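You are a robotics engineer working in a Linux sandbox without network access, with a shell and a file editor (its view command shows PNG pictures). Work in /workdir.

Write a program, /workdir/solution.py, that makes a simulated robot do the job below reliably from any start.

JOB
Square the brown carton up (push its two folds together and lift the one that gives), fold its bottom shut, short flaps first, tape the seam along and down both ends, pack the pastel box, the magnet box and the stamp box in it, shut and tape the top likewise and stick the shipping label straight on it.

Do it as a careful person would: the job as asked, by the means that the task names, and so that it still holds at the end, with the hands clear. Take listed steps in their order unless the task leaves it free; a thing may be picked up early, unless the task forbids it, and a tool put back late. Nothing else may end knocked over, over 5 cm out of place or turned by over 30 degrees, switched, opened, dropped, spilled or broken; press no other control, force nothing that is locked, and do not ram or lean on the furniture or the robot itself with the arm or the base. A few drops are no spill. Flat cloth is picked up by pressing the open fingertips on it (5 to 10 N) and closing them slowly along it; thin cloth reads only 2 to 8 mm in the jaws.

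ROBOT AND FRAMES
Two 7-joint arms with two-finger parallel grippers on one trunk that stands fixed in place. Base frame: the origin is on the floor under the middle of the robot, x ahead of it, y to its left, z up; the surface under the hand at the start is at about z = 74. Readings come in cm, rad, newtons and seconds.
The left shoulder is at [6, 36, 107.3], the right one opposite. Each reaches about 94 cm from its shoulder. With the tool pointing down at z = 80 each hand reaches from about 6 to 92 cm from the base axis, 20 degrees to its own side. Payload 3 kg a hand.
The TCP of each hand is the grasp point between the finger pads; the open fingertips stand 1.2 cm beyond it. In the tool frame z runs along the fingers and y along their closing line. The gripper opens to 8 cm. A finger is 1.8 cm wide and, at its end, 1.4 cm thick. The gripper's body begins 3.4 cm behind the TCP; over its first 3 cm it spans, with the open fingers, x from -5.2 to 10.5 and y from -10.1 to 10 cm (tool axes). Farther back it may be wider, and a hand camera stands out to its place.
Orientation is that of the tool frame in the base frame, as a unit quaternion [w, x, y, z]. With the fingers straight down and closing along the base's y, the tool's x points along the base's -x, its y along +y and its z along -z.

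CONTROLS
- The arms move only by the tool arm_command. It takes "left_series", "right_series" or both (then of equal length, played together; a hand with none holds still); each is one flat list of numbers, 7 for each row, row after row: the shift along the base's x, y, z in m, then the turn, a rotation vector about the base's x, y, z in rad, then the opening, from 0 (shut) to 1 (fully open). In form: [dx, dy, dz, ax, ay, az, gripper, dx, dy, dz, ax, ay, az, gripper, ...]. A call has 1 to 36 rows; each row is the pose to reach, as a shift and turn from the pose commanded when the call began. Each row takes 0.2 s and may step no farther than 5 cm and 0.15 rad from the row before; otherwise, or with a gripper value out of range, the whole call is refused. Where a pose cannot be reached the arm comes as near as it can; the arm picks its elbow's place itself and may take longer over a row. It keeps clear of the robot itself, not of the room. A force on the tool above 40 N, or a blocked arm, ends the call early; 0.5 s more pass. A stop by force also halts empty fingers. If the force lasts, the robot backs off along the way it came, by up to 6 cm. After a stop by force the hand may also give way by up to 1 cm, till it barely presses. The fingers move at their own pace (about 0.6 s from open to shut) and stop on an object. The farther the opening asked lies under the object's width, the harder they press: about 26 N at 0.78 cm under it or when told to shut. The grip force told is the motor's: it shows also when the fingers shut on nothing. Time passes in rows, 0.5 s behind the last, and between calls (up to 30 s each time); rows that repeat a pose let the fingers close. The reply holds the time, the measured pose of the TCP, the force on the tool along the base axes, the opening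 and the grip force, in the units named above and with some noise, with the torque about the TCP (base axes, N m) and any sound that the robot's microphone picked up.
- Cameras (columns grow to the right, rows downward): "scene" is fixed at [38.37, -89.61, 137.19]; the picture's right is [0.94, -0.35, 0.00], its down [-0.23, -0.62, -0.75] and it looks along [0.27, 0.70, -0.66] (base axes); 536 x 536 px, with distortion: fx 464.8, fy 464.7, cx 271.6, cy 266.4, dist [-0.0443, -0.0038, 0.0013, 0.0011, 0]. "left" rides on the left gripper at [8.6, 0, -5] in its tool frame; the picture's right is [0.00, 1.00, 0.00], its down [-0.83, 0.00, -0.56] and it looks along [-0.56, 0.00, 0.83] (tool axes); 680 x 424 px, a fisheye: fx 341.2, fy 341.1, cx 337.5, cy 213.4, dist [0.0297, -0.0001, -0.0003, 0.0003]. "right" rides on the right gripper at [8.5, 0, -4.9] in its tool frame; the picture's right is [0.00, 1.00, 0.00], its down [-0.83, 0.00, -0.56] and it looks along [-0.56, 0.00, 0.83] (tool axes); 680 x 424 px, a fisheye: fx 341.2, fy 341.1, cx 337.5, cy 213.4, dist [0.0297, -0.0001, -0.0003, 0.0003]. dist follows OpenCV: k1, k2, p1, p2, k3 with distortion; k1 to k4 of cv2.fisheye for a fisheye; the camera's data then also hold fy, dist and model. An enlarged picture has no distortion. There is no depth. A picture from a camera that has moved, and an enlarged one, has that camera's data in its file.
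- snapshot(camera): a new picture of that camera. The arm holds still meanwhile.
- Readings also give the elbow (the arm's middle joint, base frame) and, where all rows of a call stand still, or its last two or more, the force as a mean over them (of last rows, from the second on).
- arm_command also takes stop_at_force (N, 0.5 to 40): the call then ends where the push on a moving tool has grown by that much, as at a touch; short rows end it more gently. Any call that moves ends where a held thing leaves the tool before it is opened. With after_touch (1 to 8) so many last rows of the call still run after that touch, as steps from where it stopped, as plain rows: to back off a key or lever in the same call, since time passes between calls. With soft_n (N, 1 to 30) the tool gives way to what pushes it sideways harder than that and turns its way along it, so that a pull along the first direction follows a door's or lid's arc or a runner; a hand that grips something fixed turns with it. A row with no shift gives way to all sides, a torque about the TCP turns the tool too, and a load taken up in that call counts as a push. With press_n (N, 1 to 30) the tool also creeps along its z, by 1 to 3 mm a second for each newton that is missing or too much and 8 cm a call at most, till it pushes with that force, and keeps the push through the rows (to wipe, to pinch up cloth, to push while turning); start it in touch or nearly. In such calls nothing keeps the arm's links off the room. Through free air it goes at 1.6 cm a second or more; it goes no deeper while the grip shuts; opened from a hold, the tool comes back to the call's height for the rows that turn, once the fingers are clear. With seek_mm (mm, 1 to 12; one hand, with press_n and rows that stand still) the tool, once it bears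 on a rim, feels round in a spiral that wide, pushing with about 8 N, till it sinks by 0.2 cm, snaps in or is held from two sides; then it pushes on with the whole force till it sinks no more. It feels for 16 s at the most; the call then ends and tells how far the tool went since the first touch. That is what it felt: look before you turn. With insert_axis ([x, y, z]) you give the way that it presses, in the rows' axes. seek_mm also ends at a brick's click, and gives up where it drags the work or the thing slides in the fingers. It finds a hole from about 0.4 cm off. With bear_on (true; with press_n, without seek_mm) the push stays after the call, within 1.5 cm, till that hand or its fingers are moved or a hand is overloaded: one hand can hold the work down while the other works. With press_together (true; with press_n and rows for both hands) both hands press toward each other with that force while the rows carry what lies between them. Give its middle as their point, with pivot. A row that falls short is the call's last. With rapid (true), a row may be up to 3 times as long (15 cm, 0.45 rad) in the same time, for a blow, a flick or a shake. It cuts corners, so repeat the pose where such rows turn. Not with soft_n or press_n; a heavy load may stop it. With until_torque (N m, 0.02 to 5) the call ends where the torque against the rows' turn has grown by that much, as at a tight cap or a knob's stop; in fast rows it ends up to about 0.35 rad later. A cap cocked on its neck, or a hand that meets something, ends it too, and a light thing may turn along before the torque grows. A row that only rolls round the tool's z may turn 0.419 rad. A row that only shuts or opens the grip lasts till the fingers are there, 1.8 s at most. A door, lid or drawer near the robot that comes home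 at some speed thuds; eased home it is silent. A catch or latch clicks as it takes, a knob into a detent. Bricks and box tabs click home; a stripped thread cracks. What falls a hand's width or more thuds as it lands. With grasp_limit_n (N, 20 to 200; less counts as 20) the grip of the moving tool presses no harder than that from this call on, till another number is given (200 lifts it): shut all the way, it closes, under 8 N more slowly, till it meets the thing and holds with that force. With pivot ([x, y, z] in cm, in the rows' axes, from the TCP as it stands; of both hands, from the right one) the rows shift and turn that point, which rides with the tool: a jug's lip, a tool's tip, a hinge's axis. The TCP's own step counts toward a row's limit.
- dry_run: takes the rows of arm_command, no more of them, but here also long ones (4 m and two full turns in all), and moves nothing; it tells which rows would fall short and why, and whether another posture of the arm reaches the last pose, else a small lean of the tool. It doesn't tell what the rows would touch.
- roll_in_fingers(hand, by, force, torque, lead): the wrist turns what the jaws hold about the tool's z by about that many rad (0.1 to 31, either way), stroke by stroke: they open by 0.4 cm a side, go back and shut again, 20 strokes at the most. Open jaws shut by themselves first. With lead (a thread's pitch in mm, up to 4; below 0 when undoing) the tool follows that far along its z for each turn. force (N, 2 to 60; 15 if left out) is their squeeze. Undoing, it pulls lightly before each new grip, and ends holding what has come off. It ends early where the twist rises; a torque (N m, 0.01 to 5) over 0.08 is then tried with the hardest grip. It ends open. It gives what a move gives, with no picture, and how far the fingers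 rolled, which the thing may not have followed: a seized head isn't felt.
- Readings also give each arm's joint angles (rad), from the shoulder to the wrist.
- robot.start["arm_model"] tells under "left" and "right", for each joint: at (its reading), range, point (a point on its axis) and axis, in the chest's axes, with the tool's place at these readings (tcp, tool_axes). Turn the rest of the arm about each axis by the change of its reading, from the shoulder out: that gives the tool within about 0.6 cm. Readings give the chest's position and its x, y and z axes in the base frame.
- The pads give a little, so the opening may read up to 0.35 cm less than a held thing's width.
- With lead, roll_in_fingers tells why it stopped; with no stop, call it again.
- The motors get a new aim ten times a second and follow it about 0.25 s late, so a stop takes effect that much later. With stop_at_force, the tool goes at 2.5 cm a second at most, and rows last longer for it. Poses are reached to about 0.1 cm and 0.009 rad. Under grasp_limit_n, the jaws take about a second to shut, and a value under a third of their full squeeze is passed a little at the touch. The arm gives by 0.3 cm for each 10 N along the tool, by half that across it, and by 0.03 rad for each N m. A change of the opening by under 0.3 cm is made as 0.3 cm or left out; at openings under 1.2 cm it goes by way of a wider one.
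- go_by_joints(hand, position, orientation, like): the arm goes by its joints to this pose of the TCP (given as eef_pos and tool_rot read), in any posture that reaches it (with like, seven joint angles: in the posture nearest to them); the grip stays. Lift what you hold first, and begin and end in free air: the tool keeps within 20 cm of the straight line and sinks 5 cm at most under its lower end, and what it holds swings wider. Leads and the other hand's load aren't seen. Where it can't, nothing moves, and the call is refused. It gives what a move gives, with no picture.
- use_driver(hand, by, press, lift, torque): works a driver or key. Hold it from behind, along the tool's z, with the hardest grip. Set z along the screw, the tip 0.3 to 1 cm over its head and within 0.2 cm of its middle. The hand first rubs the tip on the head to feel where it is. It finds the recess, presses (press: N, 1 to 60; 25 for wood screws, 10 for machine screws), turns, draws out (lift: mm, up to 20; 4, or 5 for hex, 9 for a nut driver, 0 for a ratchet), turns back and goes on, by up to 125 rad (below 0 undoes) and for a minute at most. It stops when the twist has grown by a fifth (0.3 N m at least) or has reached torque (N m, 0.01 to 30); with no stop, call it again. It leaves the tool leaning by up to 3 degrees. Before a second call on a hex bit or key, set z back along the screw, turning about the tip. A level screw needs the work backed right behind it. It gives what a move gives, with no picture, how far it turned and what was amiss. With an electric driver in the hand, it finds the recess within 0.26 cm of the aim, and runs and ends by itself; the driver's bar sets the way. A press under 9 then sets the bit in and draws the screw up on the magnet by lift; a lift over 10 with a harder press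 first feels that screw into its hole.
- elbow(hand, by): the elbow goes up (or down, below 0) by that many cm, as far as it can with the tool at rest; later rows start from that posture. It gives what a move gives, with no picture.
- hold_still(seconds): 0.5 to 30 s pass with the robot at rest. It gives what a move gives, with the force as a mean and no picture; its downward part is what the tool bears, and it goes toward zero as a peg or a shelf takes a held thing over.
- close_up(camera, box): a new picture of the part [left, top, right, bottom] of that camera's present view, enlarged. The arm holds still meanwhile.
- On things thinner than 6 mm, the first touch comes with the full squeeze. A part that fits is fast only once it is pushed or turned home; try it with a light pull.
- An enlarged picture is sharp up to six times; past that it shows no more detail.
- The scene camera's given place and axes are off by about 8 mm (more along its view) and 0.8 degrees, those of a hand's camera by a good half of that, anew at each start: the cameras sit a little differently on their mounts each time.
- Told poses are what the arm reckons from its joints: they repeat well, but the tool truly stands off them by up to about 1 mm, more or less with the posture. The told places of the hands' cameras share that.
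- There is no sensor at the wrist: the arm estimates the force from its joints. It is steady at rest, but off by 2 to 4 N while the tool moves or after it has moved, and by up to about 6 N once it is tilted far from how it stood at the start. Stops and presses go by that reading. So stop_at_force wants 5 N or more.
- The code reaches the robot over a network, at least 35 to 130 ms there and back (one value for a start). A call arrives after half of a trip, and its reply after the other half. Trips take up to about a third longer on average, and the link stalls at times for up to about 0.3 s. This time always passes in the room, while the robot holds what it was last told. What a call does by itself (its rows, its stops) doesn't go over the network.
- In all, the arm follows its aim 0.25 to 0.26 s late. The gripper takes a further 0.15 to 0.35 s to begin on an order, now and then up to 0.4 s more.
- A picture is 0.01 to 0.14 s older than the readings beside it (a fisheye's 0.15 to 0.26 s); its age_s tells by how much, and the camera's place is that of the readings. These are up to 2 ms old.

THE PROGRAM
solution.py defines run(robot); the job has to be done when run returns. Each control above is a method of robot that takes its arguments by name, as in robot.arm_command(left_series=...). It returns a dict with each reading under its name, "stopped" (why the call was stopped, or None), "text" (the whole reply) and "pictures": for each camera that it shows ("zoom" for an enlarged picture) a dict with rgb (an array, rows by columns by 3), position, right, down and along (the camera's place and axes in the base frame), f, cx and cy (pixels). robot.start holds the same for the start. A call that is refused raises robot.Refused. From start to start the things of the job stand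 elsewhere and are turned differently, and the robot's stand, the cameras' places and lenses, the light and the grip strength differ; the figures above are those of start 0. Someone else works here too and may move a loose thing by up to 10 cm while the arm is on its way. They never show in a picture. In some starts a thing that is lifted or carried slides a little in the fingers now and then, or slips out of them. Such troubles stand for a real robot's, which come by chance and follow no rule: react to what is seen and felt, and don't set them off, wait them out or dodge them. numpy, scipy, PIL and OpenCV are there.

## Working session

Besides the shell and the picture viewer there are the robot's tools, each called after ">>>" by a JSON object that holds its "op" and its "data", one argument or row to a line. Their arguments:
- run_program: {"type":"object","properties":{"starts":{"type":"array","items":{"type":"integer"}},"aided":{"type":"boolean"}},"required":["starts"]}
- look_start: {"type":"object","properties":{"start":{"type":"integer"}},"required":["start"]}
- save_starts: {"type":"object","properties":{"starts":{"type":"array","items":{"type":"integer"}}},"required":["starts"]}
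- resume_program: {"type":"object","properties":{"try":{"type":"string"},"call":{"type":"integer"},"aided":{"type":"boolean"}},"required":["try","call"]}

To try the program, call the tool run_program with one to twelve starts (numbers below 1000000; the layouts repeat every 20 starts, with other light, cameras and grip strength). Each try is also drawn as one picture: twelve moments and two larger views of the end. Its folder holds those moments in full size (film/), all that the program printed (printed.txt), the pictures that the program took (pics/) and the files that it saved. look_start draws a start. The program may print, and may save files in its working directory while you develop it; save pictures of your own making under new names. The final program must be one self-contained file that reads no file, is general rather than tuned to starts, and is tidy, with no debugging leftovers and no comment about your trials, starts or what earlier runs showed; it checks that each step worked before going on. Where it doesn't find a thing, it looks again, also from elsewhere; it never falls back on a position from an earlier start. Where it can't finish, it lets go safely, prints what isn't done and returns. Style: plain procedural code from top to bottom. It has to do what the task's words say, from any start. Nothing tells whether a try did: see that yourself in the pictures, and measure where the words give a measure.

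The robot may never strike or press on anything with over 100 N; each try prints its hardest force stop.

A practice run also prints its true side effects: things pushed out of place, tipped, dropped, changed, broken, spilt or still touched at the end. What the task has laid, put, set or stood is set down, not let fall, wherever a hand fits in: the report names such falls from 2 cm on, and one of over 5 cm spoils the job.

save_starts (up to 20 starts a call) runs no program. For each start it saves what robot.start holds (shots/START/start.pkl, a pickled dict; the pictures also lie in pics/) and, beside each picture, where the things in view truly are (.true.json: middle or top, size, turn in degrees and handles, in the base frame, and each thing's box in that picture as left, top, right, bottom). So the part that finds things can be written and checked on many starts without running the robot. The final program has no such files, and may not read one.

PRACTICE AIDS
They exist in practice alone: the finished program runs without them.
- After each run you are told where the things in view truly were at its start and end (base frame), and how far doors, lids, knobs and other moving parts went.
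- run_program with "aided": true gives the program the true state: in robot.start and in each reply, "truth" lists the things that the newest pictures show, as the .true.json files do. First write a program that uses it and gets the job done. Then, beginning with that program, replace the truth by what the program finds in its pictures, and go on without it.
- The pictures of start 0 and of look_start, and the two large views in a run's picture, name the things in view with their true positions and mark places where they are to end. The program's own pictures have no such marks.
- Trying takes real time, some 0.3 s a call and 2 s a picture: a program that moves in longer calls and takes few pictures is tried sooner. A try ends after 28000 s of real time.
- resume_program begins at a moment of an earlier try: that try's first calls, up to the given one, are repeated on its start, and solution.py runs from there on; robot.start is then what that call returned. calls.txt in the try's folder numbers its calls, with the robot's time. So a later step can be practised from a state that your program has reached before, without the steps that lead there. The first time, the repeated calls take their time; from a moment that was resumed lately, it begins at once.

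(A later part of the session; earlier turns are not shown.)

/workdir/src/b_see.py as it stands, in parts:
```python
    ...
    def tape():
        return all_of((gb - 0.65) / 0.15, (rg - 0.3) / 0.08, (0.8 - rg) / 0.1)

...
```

View /workdir/pics/end.png

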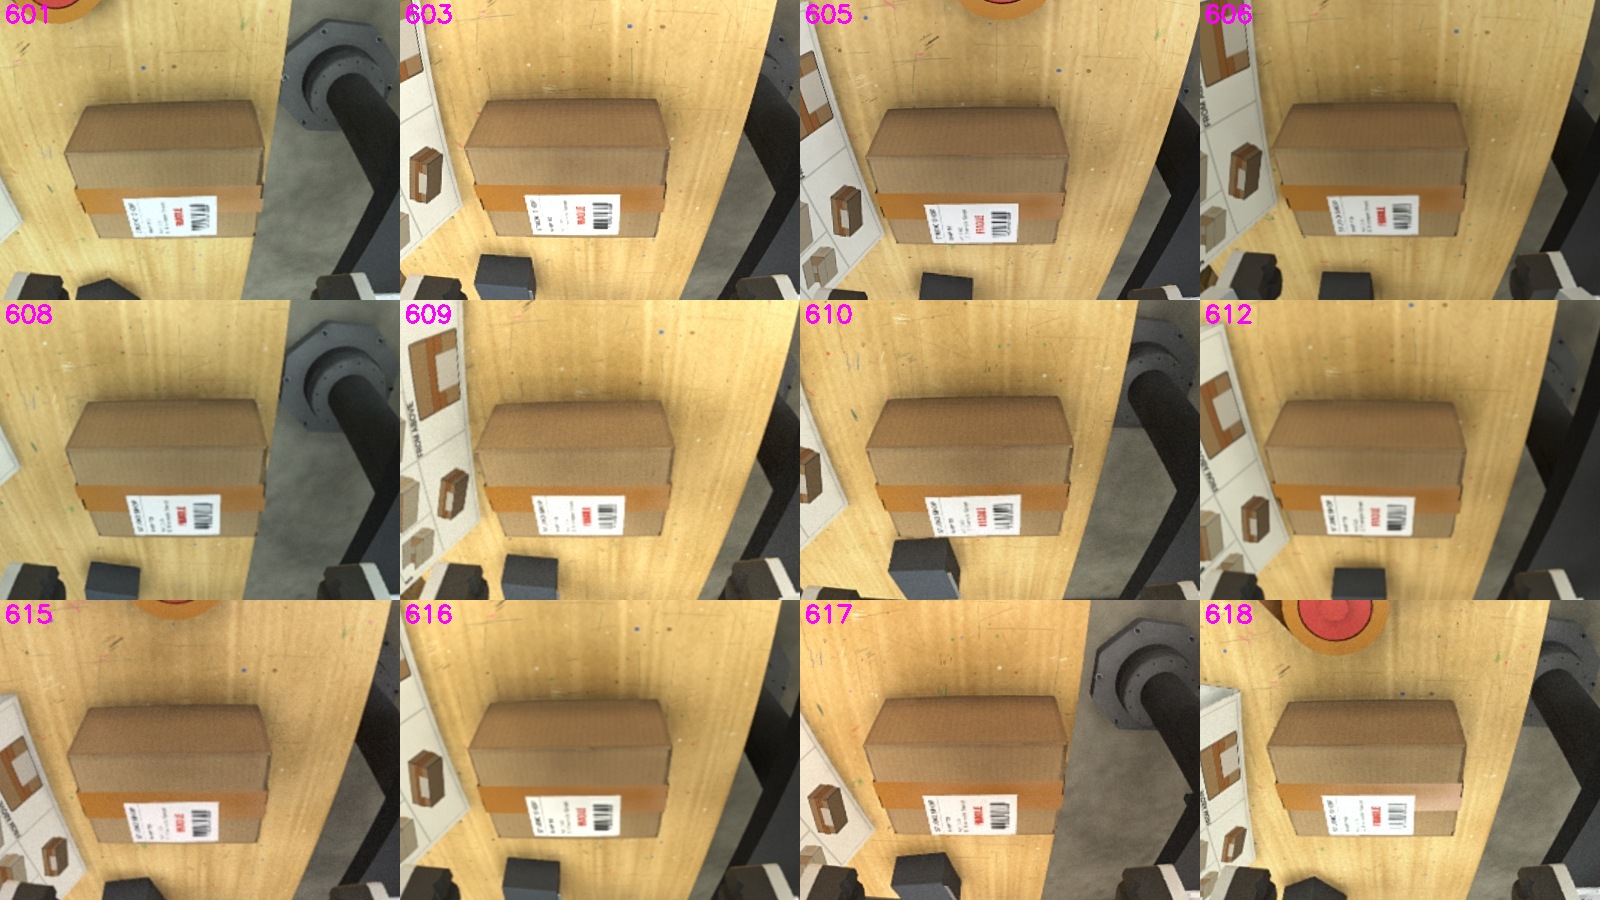

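```bash
cd /workdir; cat > dev/sheet2.py <<'EOF'
import glob,cv2,numpy as np
pack={601:(471,473),603:(513,515),605:(481,484),606:(449,451),608:(468,470),609:(520,522),610:(581,583),612:(481,483),615:(530,532),616:(533,535),617:(610,612),618:(510,512)}
bot={601:(271,273),603:(271,273),605:(304,306),606:(272,274),608:(269,271),609:(325,327),610:(316,319),612:(287,289),615:(274,276),616:(335,337),617:(256,258),618:(333,335)}
top={601:(617,619),603:(655,657),605:(624,626),606:(594,596),608:(615,617),609:(662,664),610:(728,730),612:(628,630),615:(678,680),616:(679,681),617:(755,757),618:(654,656)}
def g(n,k,h,box=(60,330,190,490),w=200):
    im=cv2.imread(f'runs/102_start{n}/pics/{k:03d}_{h}.png')[box[0]:box[1],box[2]:box[3]]
    im=cv2.resize(im,(w,int(w*im.shape[0]/im.shape[1])),interpolation=cv2.INTER_AREA); cv2.putText(im,str(n),(2,14),0,0.5,(255,0,255),1); return im
ims=[np.hstack([g(n,a,'left',w=260),g(n,b,'right',w=260)]) for n,(a,b) in pack.items()]
cv2.imwrite('pics/pack.png',np.vstack([np.hstack(ims[i:i+3]) for i in range(0,12,3)]))
ims=[np.hstack([g(n,bot[n][0],'left'),g(n,bot[n][1],'right'),g(n,top[n][0],'left'),g(n,top[n][1],'right')]) for n in bot]
cv2.imwrite('pics/tape.png',np.vstack([np.hstack(ims[i:i+2]) for i in range(0,12,2)]))
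EOF
python dev/sheet2.py
```

```text
(no output)
```

View /workdir/pics/pack.png

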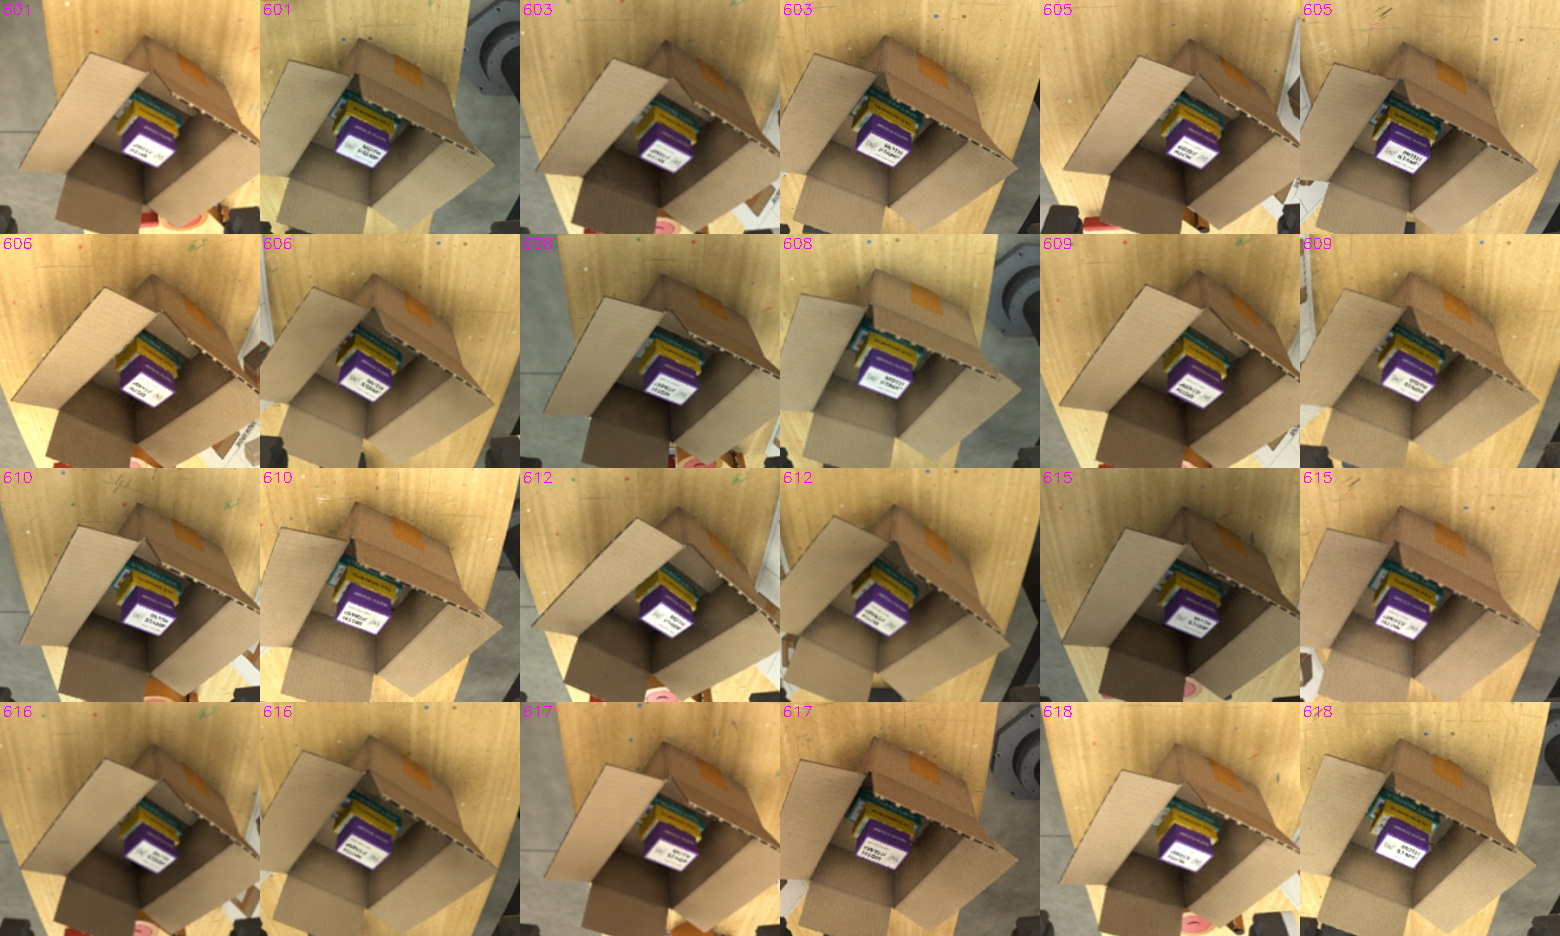

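View /workdir/pics/tape.png

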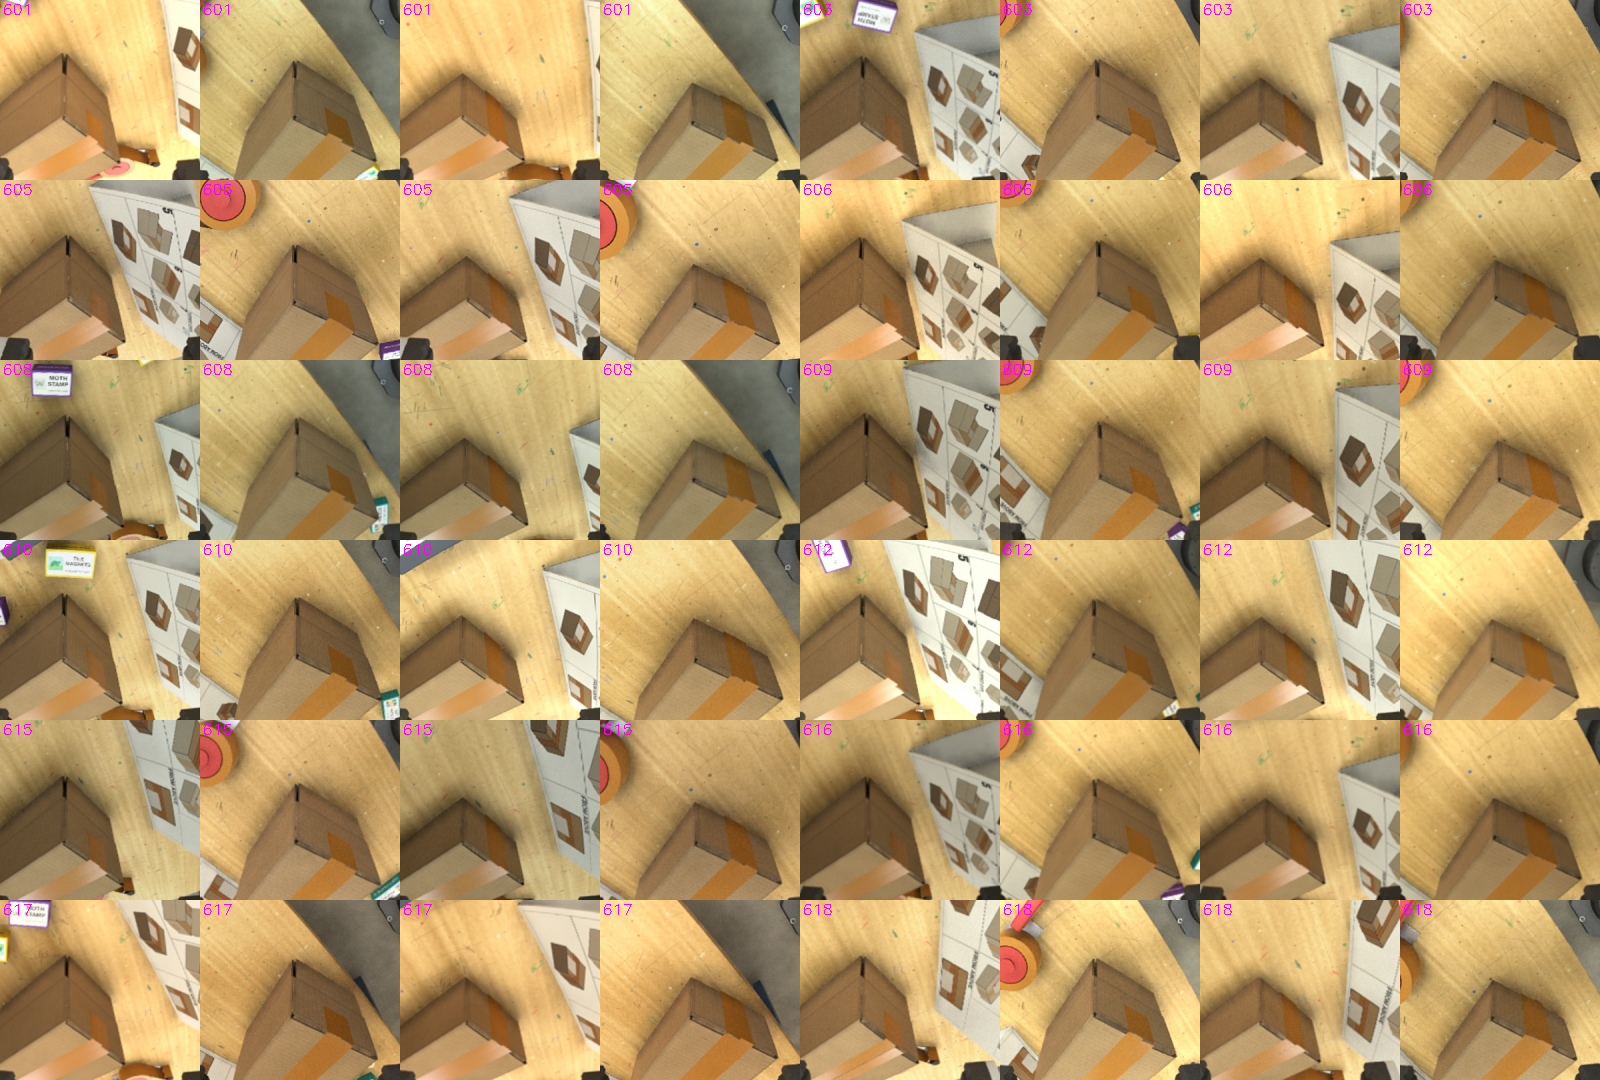

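```bash
cd /workdir; cat > dev/sheet3.py <<'EOF'
import glob,cv2,numpy as np
rows={610:['477_left','483_right','491_left','500_left','509_left'],615:['405_left','411_right','420_left','429_left','459_left'],617:['504_left','512_left','523_left','543_left','591_left'],616:['006_left','126_left','201_left','239_left','379_left']}
def g(n,k):
    im=cv2.resize(cv2.imread(f'runs/102_start{n}/pics/{k}.png'),(340,212),interpolation=cv2.INTER_AREA); cv2.putText(im,f'{n} {k}',(2,14),0,0.5,(255,0,255),2); return im
cv2.imwrite('pics/odd.png',np.vstack([np.hstack([g(n,k) for k in ks]) for n,ks in rows.items()]))
EOF
python dev/sheet3.py; grep -n -i "open(\|pickle\|truth\|debug\|trial\|todo\|print(\|imwrite\|dev_run\|start [0-9]" solution.py; head -20 solution.py; cmp solution.py runs/102_start601/solution.py && echo identical
```

```text
1902:            print('Stopped: %s. Not done: %s.' % (trouble, ', '.join(s.__name__.replace('_', ' ') for s in STEPS[done:])))
1905:        print('The carton is packed, taped and labelled.')
1909:        print('The hands could not be taken clear: %s' % trouble)
"""Squares a flat carton up, tapes its bottom, packs three boxes, tapes its top and labels it.

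Lengths are in cm and angles in degrees. A pose is (position, rotation matrix); a way point is
(position, rotation, opening), where None keeps the value before.
"""
import re

import cv2
import numpy as np
from scipy.optimize import least_squares
from scipy.spatial.transform import Rotation

HANDS = ('left', 'right')
SIDES = (('left', 1), ('right', -1))
X, Y, Z = np.eye(3)
TABLE = 74.0
TIP = 1.2                   # fingertips beyond the TCP
S = {}                      # the robot, its last readings and commands, and what has been seen


identical
```

View /workdir/pics/odd.png

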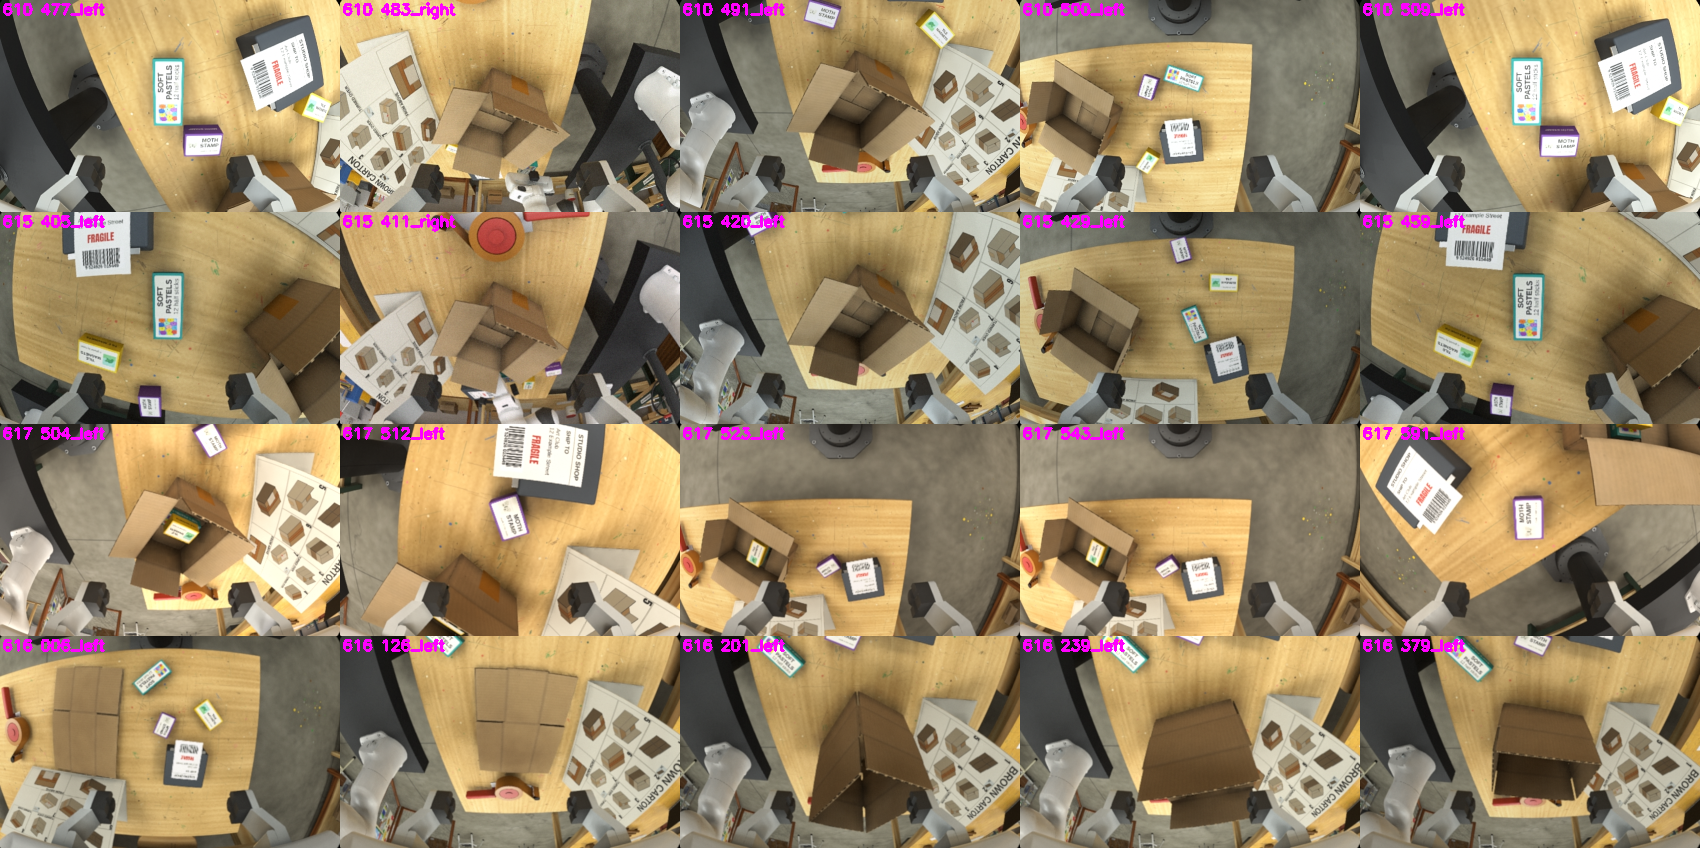

